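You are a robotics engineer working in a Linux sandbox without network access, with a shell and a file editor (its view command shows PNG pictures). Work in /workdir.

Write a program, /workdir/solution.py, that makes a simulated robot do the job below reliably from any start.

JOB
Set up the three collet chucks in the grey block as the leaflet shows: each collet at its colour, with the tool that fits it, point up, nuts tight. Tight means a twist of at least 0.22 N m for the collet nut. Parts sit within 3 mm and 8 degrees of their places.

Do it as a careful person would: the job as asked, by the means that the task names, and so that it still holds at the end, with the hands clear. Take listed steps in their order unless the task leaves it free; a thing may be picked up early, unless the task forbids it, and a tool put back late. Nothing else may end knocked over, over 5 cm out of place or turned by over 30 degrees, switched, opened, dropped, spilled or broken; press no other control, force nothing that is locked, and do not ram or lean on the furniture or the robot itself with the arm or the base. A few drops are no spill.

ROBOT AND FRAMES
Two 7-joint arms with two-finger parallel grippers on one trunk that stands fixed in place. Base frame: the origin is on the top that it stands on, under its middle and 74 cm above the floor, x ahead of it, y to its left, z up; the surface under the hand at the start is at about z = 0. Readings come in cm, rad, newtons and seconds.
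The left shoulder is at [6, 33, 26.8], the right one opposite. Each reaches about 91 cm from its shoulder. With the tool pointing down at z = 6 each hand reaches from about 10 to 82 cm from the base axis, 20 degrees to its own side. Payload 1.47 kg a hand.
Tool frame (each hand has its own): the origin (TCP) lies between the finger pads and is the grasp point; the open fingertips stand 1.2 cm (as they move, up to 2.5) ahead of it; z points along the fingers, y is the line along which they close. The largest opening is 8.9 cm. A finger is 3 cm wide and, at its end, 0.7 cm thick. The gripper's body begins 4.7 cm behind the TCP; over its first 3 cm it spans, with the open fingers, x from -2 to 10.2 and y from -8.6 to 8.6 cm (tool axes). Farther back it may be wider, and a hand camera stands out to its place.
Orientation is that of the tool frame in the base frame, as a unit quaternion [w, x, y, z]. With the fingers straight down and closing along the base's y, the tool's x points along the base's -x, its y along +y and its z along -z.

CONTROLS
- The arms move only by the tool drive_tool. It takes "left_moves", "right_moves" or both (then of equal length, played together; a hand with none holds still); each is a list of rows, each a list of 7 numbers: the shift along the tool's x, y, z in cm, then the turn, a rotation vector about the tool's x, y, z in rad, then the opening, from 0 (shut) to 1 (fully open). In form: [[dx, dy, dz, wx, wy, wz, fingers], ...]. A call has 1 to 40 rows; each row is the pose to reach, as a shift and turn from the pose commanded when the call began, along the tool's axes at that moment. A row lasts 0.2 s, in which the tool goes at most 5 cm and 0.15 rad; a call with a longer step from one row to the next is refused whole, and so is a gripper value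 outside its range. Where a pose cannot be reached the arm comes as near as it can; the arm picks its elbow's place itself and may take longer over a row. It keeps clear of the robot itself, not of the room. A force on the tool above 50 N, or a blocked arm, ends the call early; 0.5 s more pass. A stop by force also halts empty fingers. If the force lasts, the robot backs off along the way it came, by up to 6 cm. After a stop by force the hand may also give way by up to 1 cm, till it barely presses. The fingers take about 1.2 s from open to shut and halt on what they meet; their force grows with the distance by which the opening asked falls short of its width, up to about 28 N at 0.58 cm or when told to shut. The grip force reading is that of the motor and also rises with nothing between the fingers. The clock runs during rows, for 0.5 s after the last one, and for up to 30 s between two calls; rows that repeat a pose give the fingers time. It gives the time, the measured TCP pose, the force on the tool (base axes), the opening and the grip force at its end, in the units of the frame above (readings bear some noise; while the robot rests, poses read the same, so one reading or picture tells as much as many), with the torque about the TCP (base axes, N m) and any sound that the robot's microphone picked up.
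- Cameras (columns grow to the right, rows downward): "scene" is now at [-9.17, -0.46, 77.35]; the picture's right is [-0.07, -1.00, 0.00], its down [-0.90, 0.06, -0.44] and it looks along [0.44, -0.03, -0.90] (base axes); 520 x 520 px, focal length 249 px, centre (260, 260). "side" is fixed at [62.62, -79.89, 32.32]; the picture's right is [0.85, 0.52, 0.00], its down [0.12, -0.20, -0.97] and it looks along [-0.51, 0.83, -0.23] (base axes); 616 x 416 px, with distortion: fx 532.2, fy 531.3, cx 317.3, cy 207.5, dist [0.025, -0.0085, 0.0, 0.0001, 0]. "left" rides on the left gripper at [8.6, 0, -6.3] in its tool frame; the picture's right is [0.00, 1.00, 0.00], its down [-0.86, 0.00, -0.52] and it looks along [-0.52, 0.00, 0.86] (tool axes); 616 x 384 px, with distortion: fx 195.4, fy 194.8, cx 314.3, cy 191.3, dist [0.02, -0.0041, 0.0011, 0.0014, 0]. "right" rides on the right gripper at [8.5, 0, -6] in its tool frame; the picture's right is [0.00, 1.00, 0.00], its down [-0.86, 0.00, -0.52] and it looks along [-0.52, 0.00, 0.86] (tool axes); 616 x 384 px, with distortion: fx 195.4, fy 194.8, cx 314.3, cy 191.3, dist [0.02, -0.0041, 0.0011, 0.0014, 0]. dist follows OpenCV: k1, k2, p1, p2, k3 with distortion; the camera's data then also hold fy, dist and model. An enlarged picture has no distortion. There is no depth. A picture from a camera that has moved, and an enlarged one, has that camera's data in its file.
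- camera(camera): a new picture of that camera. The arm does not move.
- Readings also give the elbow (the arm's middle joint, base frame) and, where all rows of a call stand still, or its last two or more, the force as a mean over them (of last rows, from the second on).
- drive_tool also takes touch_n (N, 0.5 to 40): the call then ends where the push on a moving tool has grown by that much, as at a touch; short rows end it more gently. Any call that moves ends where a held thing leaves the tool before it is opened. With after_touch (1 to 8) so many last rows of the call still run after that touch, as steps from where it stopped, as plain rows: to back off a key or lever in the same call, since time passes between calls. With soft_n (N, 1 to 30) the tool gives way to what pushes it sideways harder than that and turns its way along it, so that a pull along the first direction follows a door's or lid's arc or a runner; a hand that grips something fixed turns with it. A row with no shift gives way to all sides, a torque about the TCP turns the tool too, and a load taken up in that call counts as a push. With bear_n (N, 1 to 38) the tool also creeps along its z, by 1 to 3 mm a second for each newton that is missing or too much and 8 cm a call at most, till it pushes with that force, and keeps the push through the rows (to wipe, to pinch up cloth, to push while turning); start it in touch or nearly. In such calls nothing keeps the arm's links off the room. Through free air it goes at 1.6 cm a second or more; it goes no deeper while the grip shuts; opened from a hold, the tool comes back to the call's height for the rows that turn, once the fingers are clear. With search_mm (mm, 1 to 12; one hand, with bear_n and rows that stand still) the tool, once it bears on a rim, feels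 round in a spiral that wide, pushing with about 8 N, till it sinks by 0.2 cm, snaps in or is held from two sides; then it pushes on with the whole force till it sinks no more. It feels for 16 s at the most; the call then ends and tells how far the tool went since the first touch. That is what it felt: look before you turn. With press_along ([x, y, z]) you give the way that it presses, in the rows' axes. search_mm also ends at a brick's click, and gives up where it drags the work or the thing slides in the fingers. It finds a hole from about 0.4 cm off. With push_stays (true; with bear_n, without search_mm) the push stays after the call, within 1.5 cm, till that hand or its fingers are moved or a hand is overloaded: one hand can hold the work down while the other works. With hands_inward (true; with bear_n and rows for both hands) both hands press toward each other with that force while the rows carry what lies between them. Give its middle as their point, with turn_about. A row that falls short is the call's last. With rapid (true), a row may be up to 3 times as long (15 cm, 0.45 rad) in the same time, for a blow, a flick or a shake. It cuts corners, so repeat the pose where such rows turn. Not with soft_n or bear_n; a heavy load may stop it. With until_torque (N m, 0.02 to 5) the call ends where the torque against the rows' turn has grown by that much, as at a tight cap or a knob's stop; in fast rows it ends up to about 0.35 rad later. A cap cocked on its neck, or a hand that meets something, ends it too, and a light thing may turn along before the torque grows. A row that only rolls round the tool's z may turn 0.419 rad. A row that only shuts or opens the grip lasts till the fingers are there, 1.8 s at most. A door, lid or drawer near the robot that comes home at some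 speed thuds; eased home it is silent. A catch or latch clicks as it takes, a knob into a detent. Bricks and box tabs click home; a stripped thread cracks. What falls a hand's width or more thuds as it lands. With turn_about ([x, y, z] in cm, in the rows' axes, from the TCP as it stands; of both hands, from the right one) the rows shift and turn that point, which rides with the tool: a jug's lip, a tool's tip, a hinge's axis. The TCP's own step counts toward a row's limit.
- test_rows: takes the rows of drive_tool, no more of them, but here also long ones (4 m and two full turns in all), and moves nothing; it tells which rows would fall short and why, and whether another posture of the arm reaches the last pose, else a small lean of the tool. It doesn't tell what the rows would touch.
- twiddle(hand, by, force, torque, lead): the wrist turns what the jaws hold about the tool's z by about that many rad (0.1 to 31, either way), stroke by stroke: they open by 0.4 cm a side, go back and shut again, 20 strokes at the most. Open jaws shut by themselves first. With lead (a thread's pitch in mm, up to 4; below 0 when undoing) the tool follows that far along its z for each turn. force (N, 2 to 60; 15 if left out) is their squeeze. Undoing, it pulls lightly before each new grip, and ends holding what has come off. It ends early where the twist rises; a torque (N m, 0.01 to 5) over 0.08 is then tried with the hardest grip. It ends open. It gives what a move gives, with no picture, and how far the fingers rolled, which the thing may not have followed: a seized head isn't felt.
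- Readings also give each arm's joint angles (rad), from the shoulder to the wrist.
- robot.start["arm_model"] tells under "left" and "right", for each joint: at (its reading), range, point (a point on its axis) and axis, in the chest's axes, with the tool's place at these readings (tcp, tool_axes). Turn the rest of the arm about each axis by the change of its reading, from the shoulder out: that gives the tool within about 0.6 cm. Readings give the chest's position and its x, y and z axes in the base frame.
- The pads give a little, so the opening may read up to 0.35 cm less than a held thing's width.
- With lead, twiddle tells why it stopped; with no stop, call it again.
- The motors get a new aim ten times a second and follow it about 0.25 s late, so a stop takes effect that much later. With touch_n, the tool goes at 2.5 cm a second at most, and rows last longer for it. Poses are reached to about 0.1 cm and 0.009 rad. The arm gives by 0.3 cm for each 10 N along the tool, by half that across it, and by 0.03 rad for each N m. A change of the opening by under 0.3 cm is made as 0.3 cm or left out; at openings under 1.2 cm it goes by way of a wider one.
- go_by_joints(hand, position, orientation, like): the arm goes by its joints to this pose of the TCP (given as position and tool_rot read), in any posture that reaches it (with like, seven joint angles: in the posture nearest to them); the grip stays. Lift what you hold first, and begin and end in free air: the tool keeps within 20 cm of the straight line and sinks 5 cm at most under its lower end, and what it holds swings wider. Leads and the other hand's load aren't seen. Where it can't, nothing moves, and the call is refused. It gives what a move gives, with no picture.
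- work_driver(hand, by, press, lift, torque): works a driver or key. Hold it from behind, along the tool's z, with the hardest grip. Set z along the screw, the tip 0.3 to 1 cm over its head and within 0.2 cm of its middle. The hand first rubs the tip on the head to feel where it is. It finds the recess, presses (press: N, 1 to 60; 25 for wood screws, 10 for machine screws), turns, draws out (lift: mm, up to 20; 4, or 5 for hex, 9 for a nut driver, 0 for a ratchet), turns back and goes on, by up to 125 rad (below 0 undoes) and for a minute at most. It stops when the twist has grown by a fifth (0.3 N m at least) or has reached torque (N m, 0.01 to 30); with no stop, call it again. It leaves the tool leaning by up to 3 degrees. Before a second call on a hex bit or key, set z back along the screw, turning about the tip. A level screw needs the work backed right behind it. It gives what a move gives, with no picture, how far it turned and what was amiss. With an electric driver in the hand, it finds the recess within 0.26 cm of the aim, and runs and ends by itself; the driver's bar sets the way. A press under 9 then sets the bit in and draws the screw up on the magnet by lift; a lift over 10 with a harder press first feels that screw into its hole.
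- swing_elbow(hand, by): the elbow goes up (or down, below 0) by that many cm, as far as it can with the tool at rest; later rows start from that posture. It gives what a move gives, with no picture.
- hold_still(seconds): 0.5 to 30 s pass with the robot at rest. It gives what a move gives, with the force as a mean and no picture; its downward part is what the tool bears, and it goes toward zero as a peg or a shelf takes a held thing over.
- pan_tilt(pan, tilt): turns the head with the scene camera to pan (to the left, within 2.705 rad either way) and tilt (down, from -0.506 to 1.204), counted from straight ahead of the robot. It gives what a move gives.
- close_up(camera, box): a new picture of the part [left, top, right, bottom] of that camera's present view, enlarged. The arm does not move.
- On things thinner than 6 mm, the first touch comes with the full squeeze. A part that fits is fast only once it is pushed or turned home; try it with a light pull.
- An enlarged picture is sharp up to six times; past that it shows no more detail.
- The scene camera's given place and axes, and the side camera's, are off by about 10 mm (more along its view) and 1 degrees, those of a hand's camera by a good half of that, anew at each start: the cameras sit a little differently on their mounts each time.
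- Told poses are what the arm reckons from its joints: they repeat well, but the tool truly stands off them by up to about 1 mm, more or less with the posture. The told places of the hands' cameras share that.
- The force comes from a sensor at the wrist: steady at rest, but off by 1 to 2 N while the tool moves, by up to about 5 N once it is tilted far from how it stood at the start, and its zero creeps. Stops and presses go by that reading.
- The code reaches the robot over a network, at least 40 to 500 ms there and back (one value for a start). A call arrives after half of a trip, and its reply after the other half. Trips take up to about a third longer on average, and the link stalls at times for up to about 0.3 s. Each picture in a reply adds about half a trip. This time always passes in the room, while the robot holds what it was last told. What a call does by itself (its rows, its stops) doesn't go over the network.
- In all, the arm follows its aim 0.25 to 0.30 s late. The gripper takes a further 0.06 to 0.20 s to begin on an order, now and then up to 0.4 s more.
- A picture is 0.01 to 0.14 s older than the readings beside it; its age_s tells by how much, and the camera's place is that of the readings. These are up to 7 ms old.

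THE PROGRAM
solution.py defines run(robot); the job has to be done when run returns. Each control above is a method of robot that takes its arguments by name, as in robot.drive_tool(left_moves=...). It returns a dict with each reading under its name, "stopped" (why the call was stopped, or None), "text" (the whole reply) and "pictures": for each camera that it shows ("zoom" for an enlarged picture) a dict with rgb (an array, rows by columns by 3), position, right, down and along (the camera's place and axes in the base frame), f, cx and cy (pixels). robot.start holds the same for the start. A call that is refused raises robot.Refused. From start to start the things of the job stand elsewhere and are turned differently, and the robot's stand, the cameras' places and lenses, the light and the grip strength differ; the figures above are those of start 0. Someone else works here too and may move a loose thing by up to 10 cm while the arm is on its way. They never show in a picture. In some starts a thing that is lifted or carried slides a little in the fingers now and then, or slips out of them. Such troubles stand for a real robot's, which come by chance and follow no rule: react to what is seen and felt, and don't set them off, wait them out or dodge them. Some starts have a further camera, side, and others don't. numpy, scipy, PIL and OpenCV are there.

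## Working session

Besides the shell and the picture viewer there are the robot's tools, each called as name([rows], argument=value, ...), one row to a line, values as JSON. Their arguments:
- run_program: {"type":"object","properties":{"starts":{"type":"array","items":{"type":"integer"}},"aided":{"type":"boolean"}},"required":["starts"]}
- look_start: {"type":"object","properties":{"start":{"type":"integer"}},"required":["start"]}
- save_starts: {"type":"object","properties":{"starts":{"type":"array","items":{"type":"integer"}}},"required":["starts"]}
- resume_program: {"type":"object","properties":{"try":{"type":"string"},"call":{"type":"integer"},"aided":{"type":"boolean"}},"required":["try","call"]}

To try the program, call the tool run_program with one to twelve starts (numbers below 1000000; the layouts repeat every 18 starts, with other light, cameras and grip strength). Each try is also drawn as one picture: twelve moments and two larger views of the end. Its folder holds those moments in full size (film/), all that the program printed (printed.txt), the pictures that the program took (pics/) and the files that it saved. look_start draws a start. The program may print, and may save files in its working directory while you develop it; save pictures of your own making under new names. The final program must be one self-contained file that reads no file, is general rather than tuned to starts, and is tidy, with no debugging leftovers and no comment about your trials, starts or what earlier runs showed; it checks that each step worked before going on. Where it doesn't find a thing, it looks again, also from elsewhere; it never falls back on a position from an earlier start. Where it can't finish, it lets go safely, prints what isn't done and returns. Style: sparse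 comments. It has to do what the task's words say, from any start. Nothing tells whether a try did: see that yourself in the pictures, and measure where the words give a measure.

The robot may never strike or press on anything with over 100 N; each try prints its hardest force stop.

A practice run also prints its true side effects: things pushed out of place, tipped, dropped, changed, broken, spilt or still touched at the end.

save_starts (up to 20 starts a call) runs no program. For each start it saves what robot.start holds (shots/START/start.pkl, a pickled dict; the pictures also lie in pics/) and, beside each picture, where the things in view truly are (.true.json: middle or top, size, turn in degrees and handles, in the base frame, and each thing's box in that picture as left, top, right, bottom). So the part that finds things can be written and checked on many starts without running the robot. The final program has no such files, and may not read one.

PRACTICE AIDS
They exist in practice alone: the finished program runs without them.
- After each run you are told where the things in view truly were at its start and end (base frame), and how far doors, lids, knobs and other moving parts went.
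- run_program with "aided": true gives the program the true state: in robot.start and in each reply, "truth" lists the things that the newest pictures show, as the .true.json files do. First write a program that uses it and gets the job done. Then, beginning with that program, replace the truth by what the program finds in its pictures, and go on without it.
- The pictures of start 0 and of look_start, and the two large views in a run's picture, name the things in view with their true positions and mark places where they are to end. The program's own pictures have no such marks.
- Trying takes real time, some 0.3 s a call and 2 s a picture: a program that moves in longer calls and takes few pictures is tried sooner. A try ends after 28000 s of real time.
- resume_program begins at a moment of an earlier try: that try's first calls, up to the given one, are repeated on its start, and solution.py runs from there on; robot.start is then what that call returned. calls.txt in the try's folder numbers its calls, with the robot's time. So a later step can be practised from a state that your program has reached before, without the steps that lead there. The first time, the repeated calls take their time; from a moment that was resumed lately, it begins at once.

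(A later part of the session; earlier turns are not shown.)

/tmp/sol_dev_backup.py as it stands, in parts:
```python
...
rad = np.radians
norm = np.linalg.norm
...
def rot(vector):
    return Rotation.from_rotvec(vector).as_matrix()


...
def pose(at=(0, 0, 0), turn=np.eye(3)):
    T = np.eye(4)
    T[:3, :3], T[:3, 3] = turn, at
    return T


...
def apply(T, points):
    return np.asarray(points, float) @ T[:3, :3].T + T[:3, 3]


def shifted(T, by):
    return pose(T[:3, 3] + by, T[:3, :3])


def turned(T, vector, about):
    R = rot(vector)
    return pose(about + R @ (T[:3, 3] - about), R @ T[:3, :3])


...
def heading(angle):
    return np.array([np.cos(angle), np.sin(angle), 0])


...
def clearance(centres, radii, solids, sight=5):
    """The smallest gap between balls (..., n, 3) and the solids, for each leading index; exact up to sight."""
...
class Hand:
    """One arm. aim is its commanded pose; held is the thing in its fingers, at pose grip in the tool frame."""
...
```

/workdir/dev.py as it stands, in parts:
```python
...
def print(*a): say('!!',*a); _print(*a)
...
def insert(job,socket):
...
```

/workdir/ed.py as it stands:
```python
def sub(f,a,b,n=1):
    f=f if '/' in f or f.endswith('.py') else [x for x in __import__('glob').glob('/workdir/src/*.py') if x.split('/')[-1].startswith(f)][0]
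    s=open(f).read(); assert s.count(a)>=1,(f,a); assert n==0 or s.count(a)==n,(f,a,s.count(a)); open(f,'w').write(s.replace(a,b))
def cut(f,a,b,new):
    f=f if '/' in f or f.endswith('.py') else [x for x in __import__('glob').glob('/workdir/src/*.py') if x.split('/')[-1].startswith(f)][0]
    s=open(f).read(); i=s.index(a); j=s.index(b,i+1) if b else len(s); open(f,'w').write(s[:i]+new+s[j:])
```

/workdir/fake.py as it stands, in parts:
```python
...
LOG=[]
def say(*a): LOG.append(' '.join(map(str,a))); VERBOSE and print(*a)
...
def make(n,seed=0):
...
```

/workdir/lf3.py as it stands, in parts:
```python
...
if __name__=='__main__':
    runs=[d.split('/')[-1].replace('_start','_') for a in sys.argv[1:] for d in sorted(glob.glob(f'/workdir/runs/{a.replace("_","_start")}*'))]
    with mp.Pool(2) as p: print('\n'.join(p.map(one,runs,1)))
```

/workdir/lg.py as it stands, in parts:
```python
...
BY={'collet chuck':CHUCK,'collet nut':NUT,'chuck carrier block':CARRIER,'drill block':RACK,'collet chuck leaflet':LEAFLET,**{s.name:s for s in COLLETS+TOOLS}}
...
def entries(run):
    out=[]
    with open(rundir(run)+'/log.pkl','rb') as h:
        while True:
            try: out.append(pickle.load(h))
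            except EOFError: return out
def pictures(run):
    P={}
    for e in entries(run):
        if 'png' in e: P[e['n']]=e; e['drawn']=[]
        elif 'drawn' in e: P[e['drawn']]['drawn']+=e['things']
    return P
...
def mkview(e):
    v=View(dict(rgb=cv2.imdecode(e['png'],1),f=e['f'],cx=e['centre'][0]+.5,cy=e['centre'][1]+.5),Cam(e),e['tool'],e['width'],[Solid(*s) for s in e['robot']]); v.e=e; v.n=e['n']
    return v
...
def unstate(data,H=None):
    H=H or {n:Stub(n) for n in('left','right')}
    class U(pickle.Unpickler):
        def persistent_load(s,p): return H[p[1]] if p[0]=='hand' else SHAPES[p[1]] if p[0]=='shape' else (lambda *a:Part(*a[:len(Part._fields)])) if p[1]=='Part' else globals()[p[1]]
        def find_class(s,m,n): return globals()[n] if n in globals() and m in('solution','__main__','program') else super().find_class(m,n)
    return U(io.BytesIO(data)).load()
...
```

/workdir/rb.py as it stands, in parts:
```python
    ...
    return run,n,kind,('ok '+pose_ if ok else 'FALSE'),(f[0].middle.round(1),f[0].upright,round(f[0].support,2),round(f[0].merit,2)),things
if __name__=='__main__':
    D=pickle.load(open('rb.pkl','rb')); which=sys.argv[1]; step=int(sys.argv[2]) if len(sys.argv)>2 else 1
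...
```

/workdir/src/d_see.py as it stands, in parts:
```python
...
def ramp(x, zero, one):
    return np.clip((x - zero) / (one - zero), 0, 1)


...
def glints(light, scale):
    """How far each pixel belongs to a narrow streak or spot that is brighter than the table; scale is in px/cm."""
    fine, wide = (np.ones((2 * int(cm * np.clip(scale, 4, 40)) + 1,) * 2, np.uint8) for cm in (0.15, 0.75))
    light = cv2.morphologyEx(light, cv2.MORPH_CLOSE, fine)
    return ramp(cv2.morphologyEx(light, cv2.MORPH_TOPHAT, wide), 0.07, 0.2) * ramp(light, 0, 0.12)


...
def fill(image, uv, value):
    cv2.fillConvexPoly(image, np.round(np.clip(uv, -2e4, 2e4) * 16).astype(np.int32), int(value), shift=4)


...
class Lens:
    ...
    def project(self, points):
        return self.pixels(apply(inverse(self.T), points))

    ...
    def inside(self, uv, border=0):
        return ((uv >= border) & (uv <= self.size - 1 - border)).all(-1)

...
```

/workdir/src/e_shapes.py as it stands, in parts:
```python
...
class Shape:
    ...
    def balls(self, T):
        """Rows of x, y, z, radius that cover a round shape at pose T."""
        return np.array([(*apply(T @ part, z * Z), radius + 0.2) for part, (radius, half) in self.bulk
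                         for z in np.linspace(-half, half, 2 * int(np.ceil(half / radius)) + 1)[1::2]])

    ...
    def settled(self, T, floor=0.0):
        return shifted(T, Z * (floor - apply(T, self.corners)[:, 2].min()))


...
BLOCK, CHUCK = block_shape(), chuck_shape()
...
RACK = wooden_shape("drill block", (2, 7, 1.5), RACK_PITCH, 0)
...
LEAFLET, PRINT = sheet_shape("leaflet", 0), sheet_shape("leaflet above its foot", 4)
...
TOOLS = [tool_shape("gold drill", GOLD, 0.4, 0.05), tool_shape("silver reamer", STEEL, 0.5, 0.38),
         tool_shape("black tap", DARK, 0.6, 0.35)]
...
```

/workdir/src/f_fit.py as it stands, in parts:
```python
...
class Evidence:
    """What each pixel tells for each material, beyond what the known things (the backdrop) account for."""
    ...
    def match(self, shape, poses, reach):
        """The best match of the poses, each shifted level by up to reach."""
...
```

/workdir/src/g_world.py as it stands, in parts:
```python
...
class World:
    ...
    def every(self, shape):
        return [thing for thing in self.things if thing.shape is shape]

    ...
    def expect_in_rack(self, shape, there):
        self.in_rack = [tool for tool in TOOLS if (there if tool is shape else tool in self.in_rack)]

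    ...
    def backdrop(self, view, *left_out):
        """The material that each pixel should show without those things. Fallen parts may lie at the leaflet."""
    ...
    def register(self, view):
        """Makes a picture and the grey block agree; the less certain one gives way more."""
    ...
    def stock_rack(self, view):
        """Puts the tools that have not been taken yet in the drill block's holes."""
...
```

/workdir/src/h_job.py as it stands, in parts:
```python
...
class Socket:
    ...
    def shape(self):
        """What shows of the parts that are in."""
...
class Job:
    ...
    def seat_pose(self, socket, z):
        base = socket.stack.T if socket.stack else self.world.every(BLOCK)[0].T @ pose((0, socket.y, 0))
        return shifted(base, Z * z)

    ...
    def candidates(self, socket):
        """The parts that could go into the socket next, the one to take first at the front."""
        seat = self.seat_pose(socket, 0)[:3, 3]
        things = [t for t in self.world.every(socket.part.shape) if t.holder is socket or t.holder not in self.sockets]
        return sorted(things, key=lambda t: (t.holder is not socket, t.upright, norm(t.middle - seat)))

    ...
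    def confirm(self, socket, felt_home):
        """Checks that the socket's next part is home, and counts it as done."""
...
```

View /workdir/v/a.png

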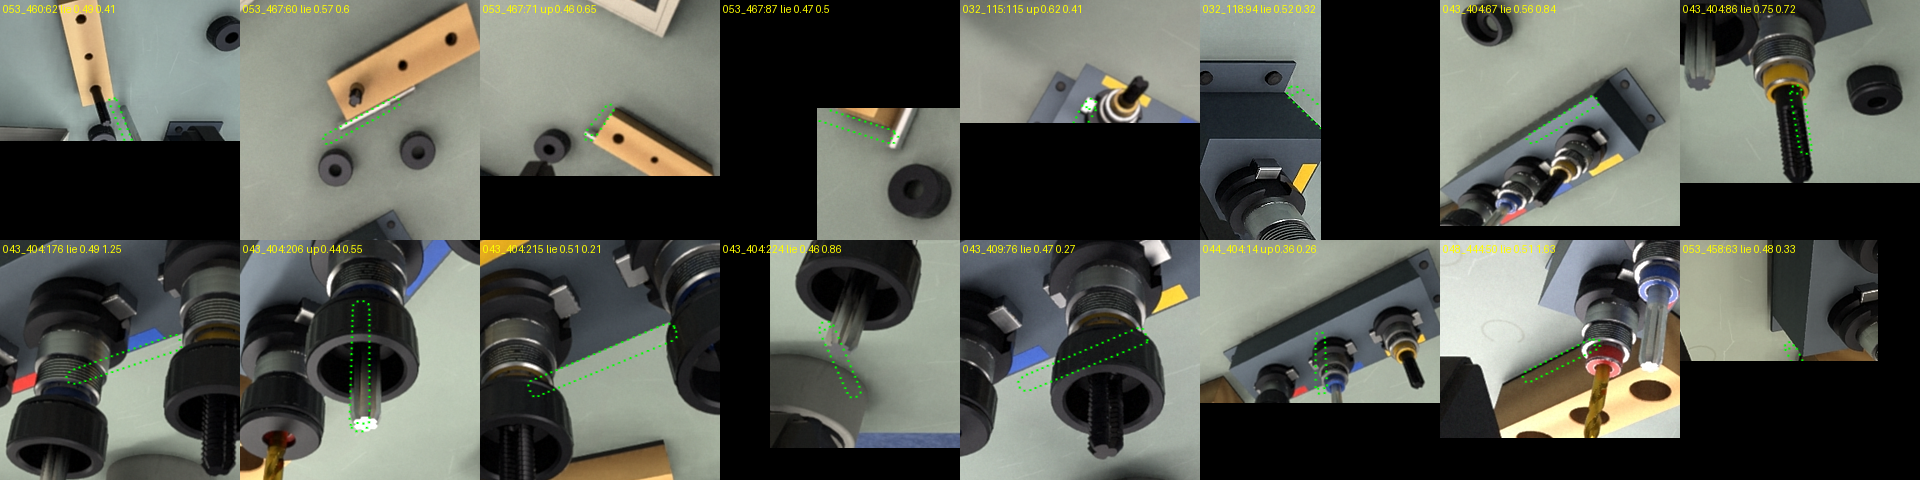

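```bash
cd /workdir && python3 - <<'EOF'
import sys; sys.path.insert(0,'/workdir')
from ed import *
sub('d_','* ramp(light, 0, 0.12)','* ramp(light, 0.05, 0.16)')
EOF
cat > rk2.py <<'EOF'
# tools in the rack: sequential stock_rack against truth
from lg import *
import multiprocessing as mp, os
cv2.setNumThreads(1)
def one(run):
    P=pictures(run); out=[]; prev={}; tr={}
    obs={e['drawn']:e['things'] for e in entries(run) if 'drawn' in e and len(e['things'])>3}
    for n,e in P.items():
        for t in e.get('truth') or []:
            if BY.get(t['name']) in TOOLS: tr[t['name']]=np.array(t['centre'])
        if n not in obs or n+1 not in P: continue
        W=unstate(P[n+1]['state'])[0]['world']; W0=unstate(e['state'])[0]['world']; W.in_rack=W0.in_rack
        if not W.every(RACK) or not W.in_rack or W.fallen&set(TOOLS) or len(tr)<3: continue
        v=mkview(e); rack=W.every(RACK)[0]
        if not v.inside(v.project(rack.middle),30) or Evidence(v,W.backdrop(v,rack)).match(RACK,[rack.T],.5).seen<.85: continue
        W.register(v); W.things=[t for t in W.things if t.shape not in W.in_rack]+[prev[s] for s in W.in_rack if s in prev]; W.confirmed=[rack]; W.stock_rack(v)
        prev={t.shape:t for t in W.things if t.shape in W.in_rack}
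        old={s:T for s,T in obs[n] if isinstance(s,str)}
        out.append((run,n,len(W.in_rack),any(norm(t.middle-tr[s.name])>2.4 for s,t in prev.items()),any(s.name in old and norm(apply(old[s.name],s.middle)-tr[s.name])>2.4 for s in prev),prev[TOOLS[1]].merit if TOOLS[1] in prev else None))
    return out
if __name__=='__main__':
    runs=[d.split('/')[-1].replace('_start','_') for a in sys.argv[1:] for d in sorted(glob.glob(f'/workdir/runs/{a.replace("_","_start")}*'))]
    with mp.Pool(2) as p: res=sum(p.map(one,runs,1),[])
    print(len(res),'new wrong',[r[:3] for r in res if r[3]],'old wrong',[r[:3] for r in res if r[4]]); print(np.percentile([r[5] for r in res if r[5] is not None],[0,10,50,90]))
EOF
export OMP_NUM_THREADS=1 OPENBLAS_NUM_THREADS=1; time python3 rk2.py 043 046 047 048 053;  python3 rb.py pos | head -2; python3 rb.py neg 3 | head -2
```

```text
388 new wrong [('046_419', 4, 3)] old wrong [('046_419', 4, 3)]
[-0.52 -0.09  0.32  1.4 ]
Counter({'none': 51, 'ok lie': 41, 'ok up': 18, 'miss up': 18, 'miss lie': 6, 'FALSE': 5})
FALSE 030_8:29 053_460:62 053_467:60 053_467:71 053_467:87
Counter({'none': 279, 'FALSE': 5})
FALSE 032_115:115 043_404:176 043_404:206 043_404:224 048_444:50
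real	0m58.180s
user	1m50.747s
sys	0m3.171s
```

```bash
cd /workdir; cat > t11.py <<'EOF'
# fallen parts rolled against things: python3 t11.py STAGE SEEDS [v]
from fake import *
import fake, multiprocessing as mp
cv2.setNumThreads(1)
_feel=Hand.feel
def feel(h,*goals,**k):
    if sys._getframe(1).f_code.co_name=='drag': goals=goals[:-1]+(shifted(goals[-1],.5*Z),)
    return _feel(h,*goals,**k)
Hand.feel=feel
def forget(w,t): say('!! forget',t.shape.name)
World.forget=forget
_drag=Job.drag
def drag(j,t):
    m=t.middle; r=_drag(j,t); say('DRAG',r,t.shape.name,m,t.middle); return r
Job.drag=drag
def gap(t,solids):
    b=t.shape.balls(t.T); pts=apply(t.T,t.shape.corners); mid=np.vstack([pts,(pts+np.roll(pts,48,0))/2,(pts+3*np.roll(pts,48,0))/4]); return clearance(mid,0,solids)
def case(a):
    stage,seed=a; rng=np.random.default_rng(seed); n=int(rng.integers(18)); k=int(rng.integers(3)); r,j=make(n); W=j.world
    for s in j.sockets:
        for st in range(stage+(j.sockets.index(s)<k)):
            t=W.every(s.part.shape)[0]; t.holder=s; t.T=j.seat_pose(s,s.part.seat); W.expect_in_rack(t.shape,False); j.confirm(s,True)
    s=j.sockets[k]; sh=s.part.shape; t=j.candidates(s)[0]; t.holder=None; W.expect_in_rack(sh,False); W.fallen.add(sh)
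    solids=[x for u in W.things if u is not t for x in u.solids(0)]+j.stands; a0,b0=t.middle*(1,1,0),j.seat_pose(s,0)[:3,3]
    for _ in range(999):
        p=a0+(b0-a0)*rng.uniform(0,.9)+rng.normal(0,2,3)*(1,1,0); yaw=rng.uniform(0,6.28)
        R=rot(Z*yaw)@rot(Y*rad(74 if sh is CHUCK else 90)); T=sh.settled(pose(turn=R)); t.T=shifted(T,p-apply(T,sh.middle)*(1,1,0))
        if gap(t,solids)>.1: break
    for _ in range(int(rng.uniform(0,20)/.2)):
        old=t.T; t.T=shifted(old,.2*heading(yaw+np.pi/2))
        if gap(t,solids)<0:
            for d in(.03,-.03):
                t.T=turned(shifted(old,.1*heading(yaw+np.pi/2)),Z*d,apply(old,sh.middle))
                if gap(t,solids)>=0: yaw+=d; break
            else: t.T=old; break
    near=min([(gap(t,u.solids(0)),u.shape.name) for u in W.things if u is not t]+[(gap(t,j.stands),'stand')])
    others=[u for u in W.every(sh) if u is not t]; j.candidates=lambda so:[t] if t.holder in(None,so) else []
    for u in W.things:
        if u.shape is not LEAFLET: u.error=rng.uniform(.1,.2)
    m=t.middle; LOG.clear(); t0=time.time(); j.fill(s)
    ok=s.filled>stage; dr=sum('DRAG True' in l for l in LOG)
    return ok,dr,f'{"ok  " if ok else "FAIL"} seed {seed} layout {n} {sh.name} at {m[:2].round(1)} yaw {np.degrees(yaw)%360:.0f} near {near[1]} {near[0]:.1f} drags {dr} {time.time()-t0:.0f}s'+(''.join('\n    '+l for l in LOG[:40]) if 'v' in sys.argv else '')
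if __name__=='__main__':
    A=[(int(sys.argv[1]),s) for s in np.ravel(eval(sys.argv[2])).tolist()]
    with mp.Pool(2) as p: res=p.map(case,A,1)
    print('\n'.join(r[2] for r in res if not r[0] or 'v' in sys.argv)); print('ok',sum(r[0] for r in res),'of',len(res),'with drags',sum(r[0] and r[1]>0 for r in res))
EOF
export OMP_NUM_THREADS=1 OPENBLAS_NUM_THREADS=1; time timeout 560 python3 t11.py 1 "range(40)"
```

```text
FAIL seed 2 layout 15 red collet at [ 22.1 -16.5] yaw 262 near grey block 0.0 drags 0 12s
FAIL seed 3 layout 14 red collet at [  9.2 -25. ] yaw 156 near stand 1.2 drags 0 24s
FAIL seed 10 layout 13 yellow collet at [ 6.9 -3.2] yaw 49 near stand 1.2 drags 0 16s
FAIL seed 11 layout 2 red collet at [ 14.2 -33.7] yaw 133 near stand 0.1 drags 0 16s
FAIL seed 13 layout 16 yellow collet at [  9.  -25.3] yaw 105 near stand 0.0 drags 0 16s
FAIL seed 18 layout 16 blue collet at [ 18.4 -20.7] yaw 49 near nut 0.0 drags 7 8s
FAIL seed 26 layout 15 blue collet at [ 10.9 -26.3] yaw 90 near stand 0.0 drags 1 23s
ok 33 of 40 with drags 6/workdir/fake.py:78: RuntimeWarning: invalid value encountered in arcsin
  if c!='park' or not r: say(('go' if r and r.cost<4 else '!! go'),c,h.name,f'FAILED {len(routes)}' if not r else f'{r.poses[-1][:3,3].round(1)} yaw {np.degrees(bearing(-r.poses[-1][:3,0])):.0f} pitch {np.degrees(np.arcsin(r.poses[-1][2,0])):.0f} cost {r.cost:.1f} J6 {h.q[5]:.1f}',f'{time.time()-t:.1f}s')
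/workdir/fake.py:78: RuntimeWarning: invalid value encountered in arcsin
  if c!='park' or not r: say(('go' if r and r.cost<4 else '!! go'),c,h.name,f'FAILED {len(routes)}' if not r else f'{r.poses[-1][:3,3].round(1)} yaw {np.degrees(bearing(-r.poses[-1][:3,0])):.0f} pitch {np.degrees(np.arcsin(r.poses[-1][2,0])):.0f} cost {r.cost:.1f} J6 {h.q[5]:.1f}',f'{time.time()-t:.1f}s')

real	2m35.529s
user	4m58.626s
sys	0m5.724s
```

```bash
cd /workdir && sed -i 's/np.degrees(np.arcsin(r.poses\[-1\]\[2,0\]))/np.degrees(np.arcsin(np.clip(r.poses[-1][2,0],-1,1)))/' fake.py; export OMP_NUM_THREADS=1 OPENBLAS_NUM_THREADS=1; (for s in 0 2 3; do echo stage $s; python3 t11.py $s "range(40)"; done) > /tmp/t11.txt 2>&1; cat /tmp/t11.txt
```

```text
stage 0
FAIL seed 13 layout 16 chuck at [25.   8.2] yaw 350 near chuck carrier 0.0 drags 1 6s
FAIL seed 26 layout 15 chuck at [33.   3.3] yaw 89 near grey block 0.0 drags 1 9s
FAIL seed 27 layout 0 chuck at [ 8.1 -0.9] yaw 117 near stand 0.0 drags 0 19s
ok 37 of 40 with drags 8
stage 2
FAIL seed 1 layout 8 silver reamer at [ 42.2 -26.3] yaw 259 near drill block 0.0 drags 0 15s
FAIL seed 2 layout 15 gold drill at [ 41.5 -24.5] yaw 267 near drill block 0.0 drags 0 22s
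FAIL seed 16 layout 9 silver reamer at [ 31.4 -17.8] yaw 89 near grey block 0.0 drags 0 14s
FAIL seed 21 layout 5 black tap at [31.4 -3.2] yaw 90 near grey block 0.0 drags 1 14s
FAIL seed 36 layout 6 gold drill at [ 26.3 -26.2] yaw 91 near grey block 0.0 drags 1 17s
FAIL seed 37 layout 2 black tap at [ 31.5 -28.8] yaw 90 near grey block 0.1 drags 0 13s
ok 34 of 40 with drags 3
stage 3
FAIL seed 6 layout 8 nut at [ 11.5 -38.2] yaw 124 near stand 0.0 drags 0 30s
FAIL seed 10 layout 13 nut at [ 14.1 -35.1] yaw 49 near stand 0.0 drags 0 32s
ok 38 of 40 with drags 8
```

```bash
cd /workdir && ls && wc -l src/*.py && cat build.sh
```

```text
__pycache__
build.sh
cal.pkl
cb.pkl
cb.py
chk.sh
col.pkl
d1.py
d2.py
dbg.py
dev.py
dev_old.py
e1.py
e2.py
ed.py
fake.py
fing.pkl
fp.py
g1.py
g10.py
g11.py
g12.py
g13.py
g14.py
g15.py
g16.py
g2.py
g3.py
g4.py
g5.py
g6.py
g7.py
g8.py
g9.py
held.py
lf.py
lf2.py
lf3.py
lg.py
lie.py
logmont.py
lst.py
m0.py
m1.py
m1b.py
m2.py
m3.py
mg.py
mg2.py
mg3.py
mgs.sh
mont.py
mounts.pkl
mr.py
nb.py
nb2.py
nb3.py
nb4.py
nb5.py
off.py
old
only_survey.py
pics
pm.py
q.py
rb.pkl
rb.py
rb0.py
rb2.py
rb3.pkl
rb3.py
rb4.py
rb5.py
rb6.py
rb_neg.pkl
rb_pos.pkl
res.sh
rk.py
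rk2.py
ro.py
rp.py
runs
s1.py
s2.py
s3.py
sab.py
sb.py
sh.py
shots
solution.py
src
start0
t1.py
t10.py
t11.py
t2.py
t3.py
t4.py
t5.py
t6.py
t7.py
t8.py
t9.py
tb.py
u1.py
u2.py
u3.py
u4.py
v
x_304.py
x_base.py
x_drag.py
x_probe.py
x_roll.py
   137 src/a_geom.py
    98 src/b_kin.py
   388 src/c_hand.py
   171 src/d_see.py
   154 src/e_shapes.py
   275 src/f_fit.py
   292 src/g_world.py
   716 src/h_job.py
  2231 total
#!/bin/bash
# build.sh [extra files...] -> solution.py
cd /workdir; cat src/*.py "$@" > solution.py; python3 -m py_compile solution.py && wc -l solution.py
```

```bash
cd /workdir && cp -r src old/src_ctx13a && cat src/h_job.py | sed -n 1,380p
```

```text
# ---------------------------------------------------------------- planning looks and grips

AIRSPACE = 10.0  # hands travel above this, since loose things may have been moved
PLAY = 1.6  # how much wider than a part the fingers open
GRID = np.stack(np.meshgrid(np.arange(-8, 73, 4), np.arange(-96, 97, 4), [0], indexing="ij"), -1)[:, :, 0].astype(float)
NUT_TIGHT = 9.57  # height of a tight nut's foot
ON_KEYS = 0.88  # how far above its seat a chuck stands on the keys
TWIST, THREAD_PITCH = 0.35, 1.5  # N m, mm

# seat and entry: heights of the part's foot when it is home and when it begins to go in; drop: how far it may fall home
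Part = namedtuple("Part", "shape seat entry drop")
# the fingers end at low along the part, which is that wide between the levels in span
Hold = namedtuple("Hold", "cost low span width pitches")


class Socket:
    """One place in the grey block and its parts in their order. It is unclear if a missing part may be in it."""

    def __init__(self, k):
        self.name, self.y = ("red", "blue", "yellow")[k], SOCKETS[k]
        self.parts = [Part(CHUCK, 0.62, BLOCK_TOP, 1.5), Part(COLLETS[k], 7.85, 10.22, 1.2),
                      Part(TOOLS[k], 6.6, 11.25, 3.0), Part(NUT, 10.06, 15.4, 1.0)]
        self.filled, self.tight, self.stack = 0, False, None
        self.unclear, self.vain_searches = False, 0

    part = property(lambda self: self.parts[self.filled])

    def shape(self):
        """What shows of the parts that are in."""
        tool, nut = self.parts[2:]
        shown = [(part.shape, part.seat, part.entry) for part in self.parts[:self.filled]]
        if self.filled == 4:
            foot = NUT_TIGHT if self.tight else nut.seat
            shown = [shown[0], (NUT, foot, 0), (tool.shape, tool.seat, foot + NUT.length)]
        return Shape("stack", DARK, [(material, corners + foot * Z, normal) for shape, foot, level in shown
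                                     for material, corners, normal in shape.above(level - foot)])


def look_routes(hand, point, distance, radius, solids, slant):
    """Poses from which the hand's camera sees the point, best at that slant (degrees) from the vertical."""
    routes = []
    angles = (15, 15), (30, 30), (0, 12), (0, 30), (30, 12), (45, 25), (45, 10), (-15, 30), (-30, 25)
    for yaw, (pitch, off), stretch in itertools.product(range(0, 360, 30), angles, (1, 1.25, 1.6)):
        R = facing(rad(yaw), rad(pitch))
        eye = point - stretch * distance * R @ (-np.sin(rad(off)), 0, np.cos(rad(off)))
        cost = abs(abs(off - pitch) - slant) / 15 + abs(pitch) / 90 + 3 * (stretch - 1)
        routes.append(Route(cost, [pose(eye - R @ hand.camera.mount[:3, 3], R)], tag=eye))
    spots = point + 0.6 * radius * np.array([0 * X, 0 * X, X, Y, -X, -Y]) + Z
    sights = np.array([np.linspace(route.tag, spots, 14, axis=1)[:, :-2] for route in routes])
    hidden = clearance(sights, 0.8, solids + hand.arm(1) + hand.other.body() + POLE) < 0
    return [route.dearer(4 * share) for route, share in zip(routes, hidden.mean(1))]


def lean(T):
    """The angle between the fingers and straight down."""
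    return angle_between(T[:3, 2], -Z)


def pitch_of(axis):
    """The pitch of a hand that holds a part upright whose axis, in the tool frame, is this."""
    return np.arctan2(axis[0], -axis[2])


def descent(cost, G, width, load=EMPTY, rise=0.0, tag=None, way=Z, play=PLAY):
    """The route that comes down from the airspace to G, straight or along a slanting way."""
    rise = max(rise, AIRSPACE + 1.4 - lowest_point(G, width, load))
    return Route(cost, [shifted(G, way / way[2] * rise), G], width + play, tag)


def holds(shape, lying, cramped=False):
    usual, square = (0, 15, 30, 40, 50, 60), (75, 90)
    if shape is CHUCK and lying:
        return [Hold(0, 4.6, (4.8, 6.7), 4.5, (30, 40, 50, 60, 80)), Hold(1, 1.6, (3.6, 4.8), 3.1, (70, 80, 90)),
                Hold(1, 7.2, (6.7, 9.4), 3.05, (30, 45, 60) * cramped)]
    if shape is CHUCK:
        return [Hold(0, 6.9, (6.7, 9.4), 3.05, usual)]
    if shape is NUT:
        return [Hold(0, 0.2 if lying else 0.5, (0, 1.8), 3.7, usual + square * lying)]
    if shape in TOOLS and lying:
        return [Hold(abs(low - 3.8) / 2, low, (0, 8.4), 2 * shape.radius, square + (30, 45, 60) * cramped)
                for low in (3.8, 2.2, 5.4, 7)[:4 if cramped else 2]]
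    if shape in TOOLS:
        return [Hold(0, 5.5, (0, 8.4), 2 * shape.radius, usual)]
    return [Hold(0, 1.4 if lying else 2.2, (0.7, 3.4), 1.95, usual + square * lying),
            Hold(2, None, (0.7, 3.4), 1.95, (30, 40, 50, 60) * (cramped and not lying))]


def grip_pose(R, foot, axis, hold, floor=0.0):
    """The tool pose, turned as R, that holds a part so. With no low, the pads' upper corners pinch its top."""
    pitch = pitch_of(R.T @ axis)
    side, sin, cos = 1 if pitch >= 0 else -1, abs(np.sin(pitch)), np.cos(pitch)
    low, inset = hold.low, np.interp(np.degrees(abs(pitch)), (0, 15, 55, 90), (1.5, 1.05, 0, -1))
    if low is None:
        low, inset = hold.span[1] - 0.6 - 3 * sin, 3 * cos - 0.45
    tip = tip_reach(hold.width)
    G = pose(foot + axis * low - R @ (side * (inset * cos - 1.5), 0, tip + inset * sin), R)
    corners = [(x, y, tip) for x in (-1.5, 1.5) for y in (-hold.width / 2 - PLAY, hold.width / 2 + PLAY)]
    return shifted(G, Z * max(0, floor + 0.15 - apply(G, corners)[:, 2].min()))


def grip_routes(thing, cramped):
    """Routes down to the grips on a thing, with the holds as tags. For a cramped place there are awkward ones too."""
    shape, floor = thing.shape, apply(thing.T, thing.shape.corners)[:, 2].min()
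    lying, inverted = bool(abs(thing.axis[2]) < 0.7), thing.axis[2] < -0.7
    ends = [(thing.T[:3, 3], thing.axis), (apply(thing.T, Z * shape.length), -thing.axis)]
    ends = ends if lying and cramped and shape is not CHUCK else [ends[int(inverted)]]
    rolls = (0, 12, -12, 24, -24)[:5 if shape is CHUCK or cramped and shape not in TOOLS else 1]
    yaws = [half + roll for half in (0, 180) for roll in rolls] if lying else range(0, 360, 15)
    asides = (0, 0.7, -0.7)[:3 if cramped and thing.upright else 1]
    routes = []
    for (foot, axis), hold in itertools.product(ends, holds(shape, lying, cramped)):
        frame = rot(Z * bearing(axis)) @ rot(Y * angle_between(Z, axis)) if lying else np.eye(3)
        levels = np.linspace(*hold.span, 60)
        for yaw, pitch, aside in itertools.product(yaws, {*hold.pitches, *-np.array(hold.pitches)}, asides):
            if aside and (abs(pitch) > 30 or hold.low is None):
                continue
            G = grip_pose(frame @ facing(rad(yaw), rad(pitch)), foot + aside * heading(rad(yaw)), axis, hold, floor)
            x, _, z = apply(inverse(G), foot + levels[:, None] * axis).T - np.array([[0], [0], [tip_reach(hold.width)]])
            contact = np.ptp(hold.span) * ((np.abs(x) < 1.5 - abs(aside) / 2) & (z < 0) & (z > -3.5)).mean()
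            if lean(G) < rad(62) and contact > 0.4 and not (inverted and abs(pitch) < 30):
                leans = np.abs([np.degrees(lean(G)), 90 - abs(pitch) if inverted else pitch])
                cost = hold.cost + leans.sum() / 90 + (leans ** 2).sum() / 5000
                cost += 2 * max(0, 1.2 - contact) + 3 * abs(G[2, 1]) + abs(aside)
                for slant in (0, 0.7)[:1 + int(cramped and lean(G) > 0.4 and floor < 0.2)]:
                    way = Z + slant * unit(-G[:3, 2] * (1, 1, 0))
                    way -= (way @ G[:3, 1]) * G[:3, 1]
                    last_steps = np.array([shifted(G, way * k) for k in range(4)])
                    if hand_gap(last_steps, thing.solids(0), hold.width + 0.5).min() > 0:
                        load = shape.balls(inverse(G) @ thing.T)
                        routes += [descent(cost + slant + 2 * (PLAY - play), G, hold.width, load, 0, hold, way, play)
                                   for play in (PLAY, 0.7)[:1 + cramped]]
    return routes


def drag_routes(thing, solids, awkwardness):
    """Routes that set the shut fingertips on a part and draw it to a handier place, a lying one lengthwise.

    A lying chuck is too heavy for that; it is rolled a little way under the fingers' flat ends."""
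    balls, corners = thing.shape.balls(thing.T), apply(thing.T, thing.shape.corners)
    crest = corners[corners[:, 2] > corners[:, 2].max() - 0.08]
    crest = (crest.min(0) + crest.max(0)) / 2
    if thing.shape is CHUCK:
        angles, lengths, yaws, pitches = (90, 270), (2.7,), (0, 180), (0,)
    else:
        angles, lengths, yaws, pitches = range(0, 360, 30), (4, 8, 12), range(0, 360, 30), (0, 25, 45, 60, -30)
    lying, pulls = abs(thing.axis[2]) < 0.7, []
    for angle, length in itertools.product(rad(angles), lengths):
        pull = length * heading(bearing(thing.axis) + angle)
        gaps = clearance(balls[:, :3] + np.linspace(0, pull, 9)[:, None], balls[:, 3], solids, 8).clip(max=8)
        if gaps.min() > min(gaps[0], 0.3) - 0.2:
            cost = length / 8 + (8 - gaps[-1]) / 2 + 3 * lying * abs(np.sin(angle))
            pulls.append((cost + awkwardness(thing.middle + pull) - awkwardness(thing.middle), pull))
    pulls, routes = sorted(pulls, key=lambda pull: pull[0])[:8], []
    for (cost, pull), yaw, pitch in itertools.product(pulls, yaws, pitches):
        R = facing(bearing(pull) + rad(yaw), rad(pitch))
        G = pose(crest - R @ (-1.5 * np.sign(pitch), 0, tip_reach(0)), R)
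        routes.append(Route(cost + abs(pitch) / 45, descent(0, G, 0).poses + [shifted(G, pull)], 0))
    return routes


def likeliest_grip(believed, seen, length, eye, pivot):
    """Weighs a part's pose as seen from the eye against no slip, a slide, a tilt about the pivot, or both."""
    ends, across, centre = np.outer((0, length), Z), pivot[:3, 1], pivot[:3, 3]
    axis = believed[:3, 2]
    aside = np.cross(across, axis)
    model, observed = [], []
    for before, after in zip(apply(believed, ends), apply(seen, ends)):
        ray = unit(before - eye)
        for sense in (np.cross(across, ray) / 0.08, ray / 0.35):
            model.append(np.array([aside, axis, np.cross(across, before - centre)]) @ sense)
            observed.append((after - before) @ sense)
    model, options = np.array(model), []
    for odds, spread in ((0.8, (0.06, 0.08, 0.006)), (0.08, (0.06, 0.6, 0.006)), (0.08, (0.06, 0.08, 0.15)),
                         (0.04, (0.4, 0.6, 0.25))):
        prior = np.diag(spread) ** 2
        scatter = model @ prior @ model.T + np.eye(4)
        weighted = np.linalg.solve(scatter, observed)
        surprise = (weighted @ observed + np.linalg.slogdet(scatter)[1]) / 2
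        options.append((np.log(odds) - surprise, prior @ model.T @ weighted))
    p = max(options, key=lambda option: option[0])[1]
    spin = rotvec(seen[:3, :3] @ believed[:3, :3].T) @ axis
    T = turned(turned(believed, 0.5 * spin * axis, believed[:3, 3]), across * p[2], centre)
    return shifted(T, p[0] * aside + p[1] * axis)


# ---------------------------------------------------------------- the job

class Job:
    def __init__(self, robot):
        readings = dict(robot.start)
        left, right = self.hands = [Hand(robot, name, readings) for name in ("left", "right")]
        left.other, right.other = right, left
        self.world, self.sockets = World(), [Socket(k) for k in range(3)]
        self.hand, self.parked, self.way_up = right, [], Z
        self.stands = POLE + left.chain.column + right.chain.column
        self.eyes, self.slants = deque(maxlen=8), itertools.cycle((0, 20, 0, 35, 20))
        self.taken_from, self.tried_grips = None, []
        self.bare = np.zeros(GRID.shape[:2], np.float32)

    def do(self):
        self.search(lambda: not any(self.world.missing(shape) for shape in self.world.due), None, 10)
        if not self.world.every(BLOCK):
            raise Trouble("the grey block was not found")
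        for stage in range(4):
            for socket in self.sockets * 3:
                if socket.filled == stage:
                    self.fill(socket)
                if socket.filled == 4 and not socket.tight:
                    self.tighten(socket)
            for socket in self.sockets:
                if socket.filled == stage:
                    raise Trouble(f"the {socket.part.shape.name} could not be set in at {socket.name}")

    def undone(self):
        return ([f"{part.shape.name} at {s.name}" for s in self.sockets for part in s.parts[s.filled:]]
                + [f"tightening at {s.name}" for s in self.sockets if not s.tight])

    # -- getting about

    def obstacles(self, *left_out):
        wall = [Solid(pose(self.world.centre + (66, 0, 50)), (20, 150, 60))]
        unseen = [Solid(pose((68, 0, 13)), (22, 90, 14))] if self.world.missing(LEAFLET) else []
        return self.world.solids(self.hand.held, *left_out) + wall + unseen

    def airspace(self, *left_out):
        return self.obstacles(*left_out) + [Solid(pose((35, 0, 0)), (45, 90, AIRSPACE))]

    def hands_for(self, *points):
        """The hands that reach the first point, the best for all the points first."""
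        def radii(hand):
            return norm((np.array(points) - hand.chain.base)[:, :2], axis=1)

        def cost(hand):
            return np.abs(radii(hand) - np.clip(radii(hand), 20, 52)).sum() + 4 * (hand is not self.hand)

        return sorted([hand for hand in self.hands if radii(hand)[0] < 76], key=cost)

    def awkwardness(self, spots, hand):
        """The cost of leaving a part at these spots for that hand: too near, too far, or at the bench's edge."""
        radius = norm((spots - hand.chain.base)[..., :2], axis=-1)
        return (np.maximum(0, 28 - radius) / 5 + np.maximum(0, radius - 50) / 8
                + np.maximum(0, 22 - self.world.inset(spots)) / 4)

    def park(self, hand):
        side = np.sign(hand.chain.base[1])
        routes = [Route(0.05 * (x - 8), [pose((x, side * 68, 32), facing(rad(yaw)))])
                  for x in (8, 20) for yaw in (0, 180, 90, -90)]
        if hand not in self.parked and hand.go(routes, self.airspace()):
            self.parked.append(hand)

    def use(self, hand):
        self.park(hand.other)
        self.hand, self.parked = hand, [h for h in self.parked if h is not hand]

    def rise(self, by=0.0):
        """Takes the hand up the way it came down, into the airspace and clear of what reaches into that."""
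        hand, way, self.way_up = self.hand, self.way_up, Z
        heights = max(by, AIRSPACE + 1.4 - lowest_point(hand.aim, hand.width, hand.load)) + np.arange(8)
        ends = np.array([shifted(hand.aim, way * height) for height in heights])
        by = heights[np.argmax(hand_gap(ends, self.world.solids(hand.held), hand.width, hand.load) > 0.5)]
        if by > 0.2:
            hand.drive(paced(hand.aim, [shifted(hand.aim, way * by)], step=1.4))

    # -- looking

    def look(self, point, distance, radius, slant=0, hands=None):
        for hand in hands or self.hands_for(point):
            self.use(hand)
            routes = [route.dearer(1.5 * sum(norm(route.tag - eye) < 11 for eye in self.eyes))
                      for route in look_routes(hand, point, distance, radius, self.world.solids(), slant)]
            if hand.go(routes, self.airspace()):
                if not hand.camera.calibrated:
                    hand.camera.calibrate(point)
                if hand.opening < 1:
                    hand.set_gap(OPENING)
                view = hand.camera.take(around(point, radius))
                self.eyes.append(view.T[:3, 3])
                return view
        return None

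    def employ(self, hand, point):
        """Takes up work near that point with a hand whose camera has been calibrated."""
        self.use(hand)
        for _ in range(3):
            if not hand.camera.calibrated:
                self.look(point * (1, 1, 0), 38, 17, hands=[hand])

    def search(self, done, near, looks):
        """Looks over the bench until done() holds: widely or, with a point given, most closely round that."""
        world, wide = self.world, near is None
        reach = np.min([norm(GRID - hand.chain.base, axis=-1) for hand in self.hands], 0)
        unseen = 1.0 * (reach < 76) * (clearance(GRID[:, :, None] + Z, 0, self.stands) > 0)
        for k in range(looks):
            if done():
                break
            away = norm((GRID - (world.centre if wide else near))[..., :2], axis=-1) / (48 if wide else 20)
            odds = unseen * (world.inset(GRID) > 0) / (1 + away ** 2) ** 2
            point = GRID.reshape(-1, 3)[cv2.GaussianBlur(odds, (0, 0), 3, borderType=cv2.BORDER_CONSTANT).argmax()]
            view = self.look(point, 42 if wide else 36, 22 if wide else 17, next(self.slants) if k > 2 else 0)
            unseen *= np.where(norm(GRID - point, axis=-1) < 14, 0.5, 1)
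            if view:
                world.observe(view)
                clear = np.where(world.backdrop(view) == TABLE, view.likeness[TABLE], ~view.blocked)
                clear = cv2.blur(clear.astype(np.float32), (25, 25))
                uv = view.project(GRID + 2 * Z)
                aside = norm((GRID - view.T[:3, 3])[..., :2], axis=-1)
                plain = view.inside(uv, 20) & (lookup(clear, uv) > 0.8) & (aside < 36)
                unseen *= np.where(plain, np.where(aside < 6, 0.3, 0.06), 1)
                self.bare[plain] = 1
        return done()

    def seat_pose(self, socket, z):
        base = socket.stack.T if socket.stack else self.world.every(BLOCK)[0].T @ pose((0, socket.y, 0))
        return shifted(base, Z * z)

    def locate(self, socket, view):
        """Fits what the socket's next part goes into, and trusts the picture across its rays only."""
        target, frame = socket.stack or self.world.every(BLOCK)[0], self.seat_pose(socket, 0)
        masks = self.world.masks(view, target)
        T, support = fit_pose(view, target.shape, [target.T], frame, (0.3, 0.3, 0, 0, 0, 0.02, 0), 0.45, masks)
        if support > 0.45:
            mouth = frame[:3, 3] + Z * apply(target.T, target.shape.corners)[:, 2].max()
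            shift, ray = apply(T @ inverse(target.T), mouth) - mouth, unit(mouth - view.T[:3, 3])
            target.T, target.error = shifted(T, -(ray @ shift) * ray * (1, 1, 0)), 0.1

    # -- taking up and setting down

    def candidates(self, socket):
        """The parts that could go into the socket next, the one to take first at the front."""
        seat = self.seat_pose(socket, 0)[:3, 3]
        things = [t for t in self.world.every(socket.part.shape) if t.holder is socket or t.holder not in self.sockets]
        return sorted(things, key=lambda t: (t.holder is not socket, t.upright, norm(t.middle - seat)))

    def approach(self, socket):
        """Brings a hand over a part that the socket needs next. Gives the part and the route down to it."""
        world, shape, seat = self.world, socket.part.shape, self.seat_pose(socket, 0)[:3, 3]
        self.search(lambda: not world.missing(LEAFLET), None, 2)
        if not self.search(lambda: self.candidates(socket), world.last_seen.get(shape, seat), 18):
            world.doubted, socket.unclear, socket.vain_searches = [], True, socket.vain_searches + 1
            world.expect_in_rack(shape, True)
            raise Trouble(f"the {shape.name} was not found")
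        things = self.candidates(socket)
        hopeful = [t for t in things if sum(norm((G[:3, 3] - t.middle)[:2]) < 5 for G in self.tried_grips) < 4]
        for cramped, direct, thing in itertools.product((False, True), (True, False), hopeful):
            near, routes = self.obstacles(thing), []
            for route in grip_routes(thing, cramped):
                G = route.poses[1]
                if hand_gap(G, near, route.width) > 0 and (shut_gap := hand_gap(G, near, route.tag.width)) > -0.42:
                    tries = sum(norm(G - tried) < 1 for tried in self.tried_grips)
                    routes.append(route.dearer(2 * tries + 4 * max(0, -shut_gap)))

            def onward(plan):
                grip = inverse(plan.route.poses[1]) @ thing.T
                stance = Stance(plan.route.poses[0], plan.q, plan.route.tag.width, shape.balls(grip))
                ends = (self.seat_routes(socket, grip, stance.width) if direct else
                        self.rest_routes(socket, thing, grip, stance.width))
                plans = Planner(self.hand, stance, self.airspace(thing), near).plans(ends, batch=6, effort=7)
                return next((plan.cost for plan in plans), np.inf)

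            for hand in self.hands_for(thing.middle, seat) if routes else []:
                self.employ(hand, thing.middle)
                route = hand.go(routes, self.airspace(), near, onward)
                if route:
                    hand.set_gap(route.width)
                    return thing, route
        self.tried_grips = []
        for thing in things:
            if thing.error > 0.2:
                self.look_closely(thing)
            elif thing in world.things and thing.holder is not socket and not any(map(self.drag, world.cluster(thing))):
                world.forget(thing)
        raise Trouble(f"the {shape.name} could not be gripped where it was")

    def look_closely(self, thing):
        view = self.look(thing.middle, 21, 11)
        if view:
            self.world.observe(view)
        thing.error = 0.2
```

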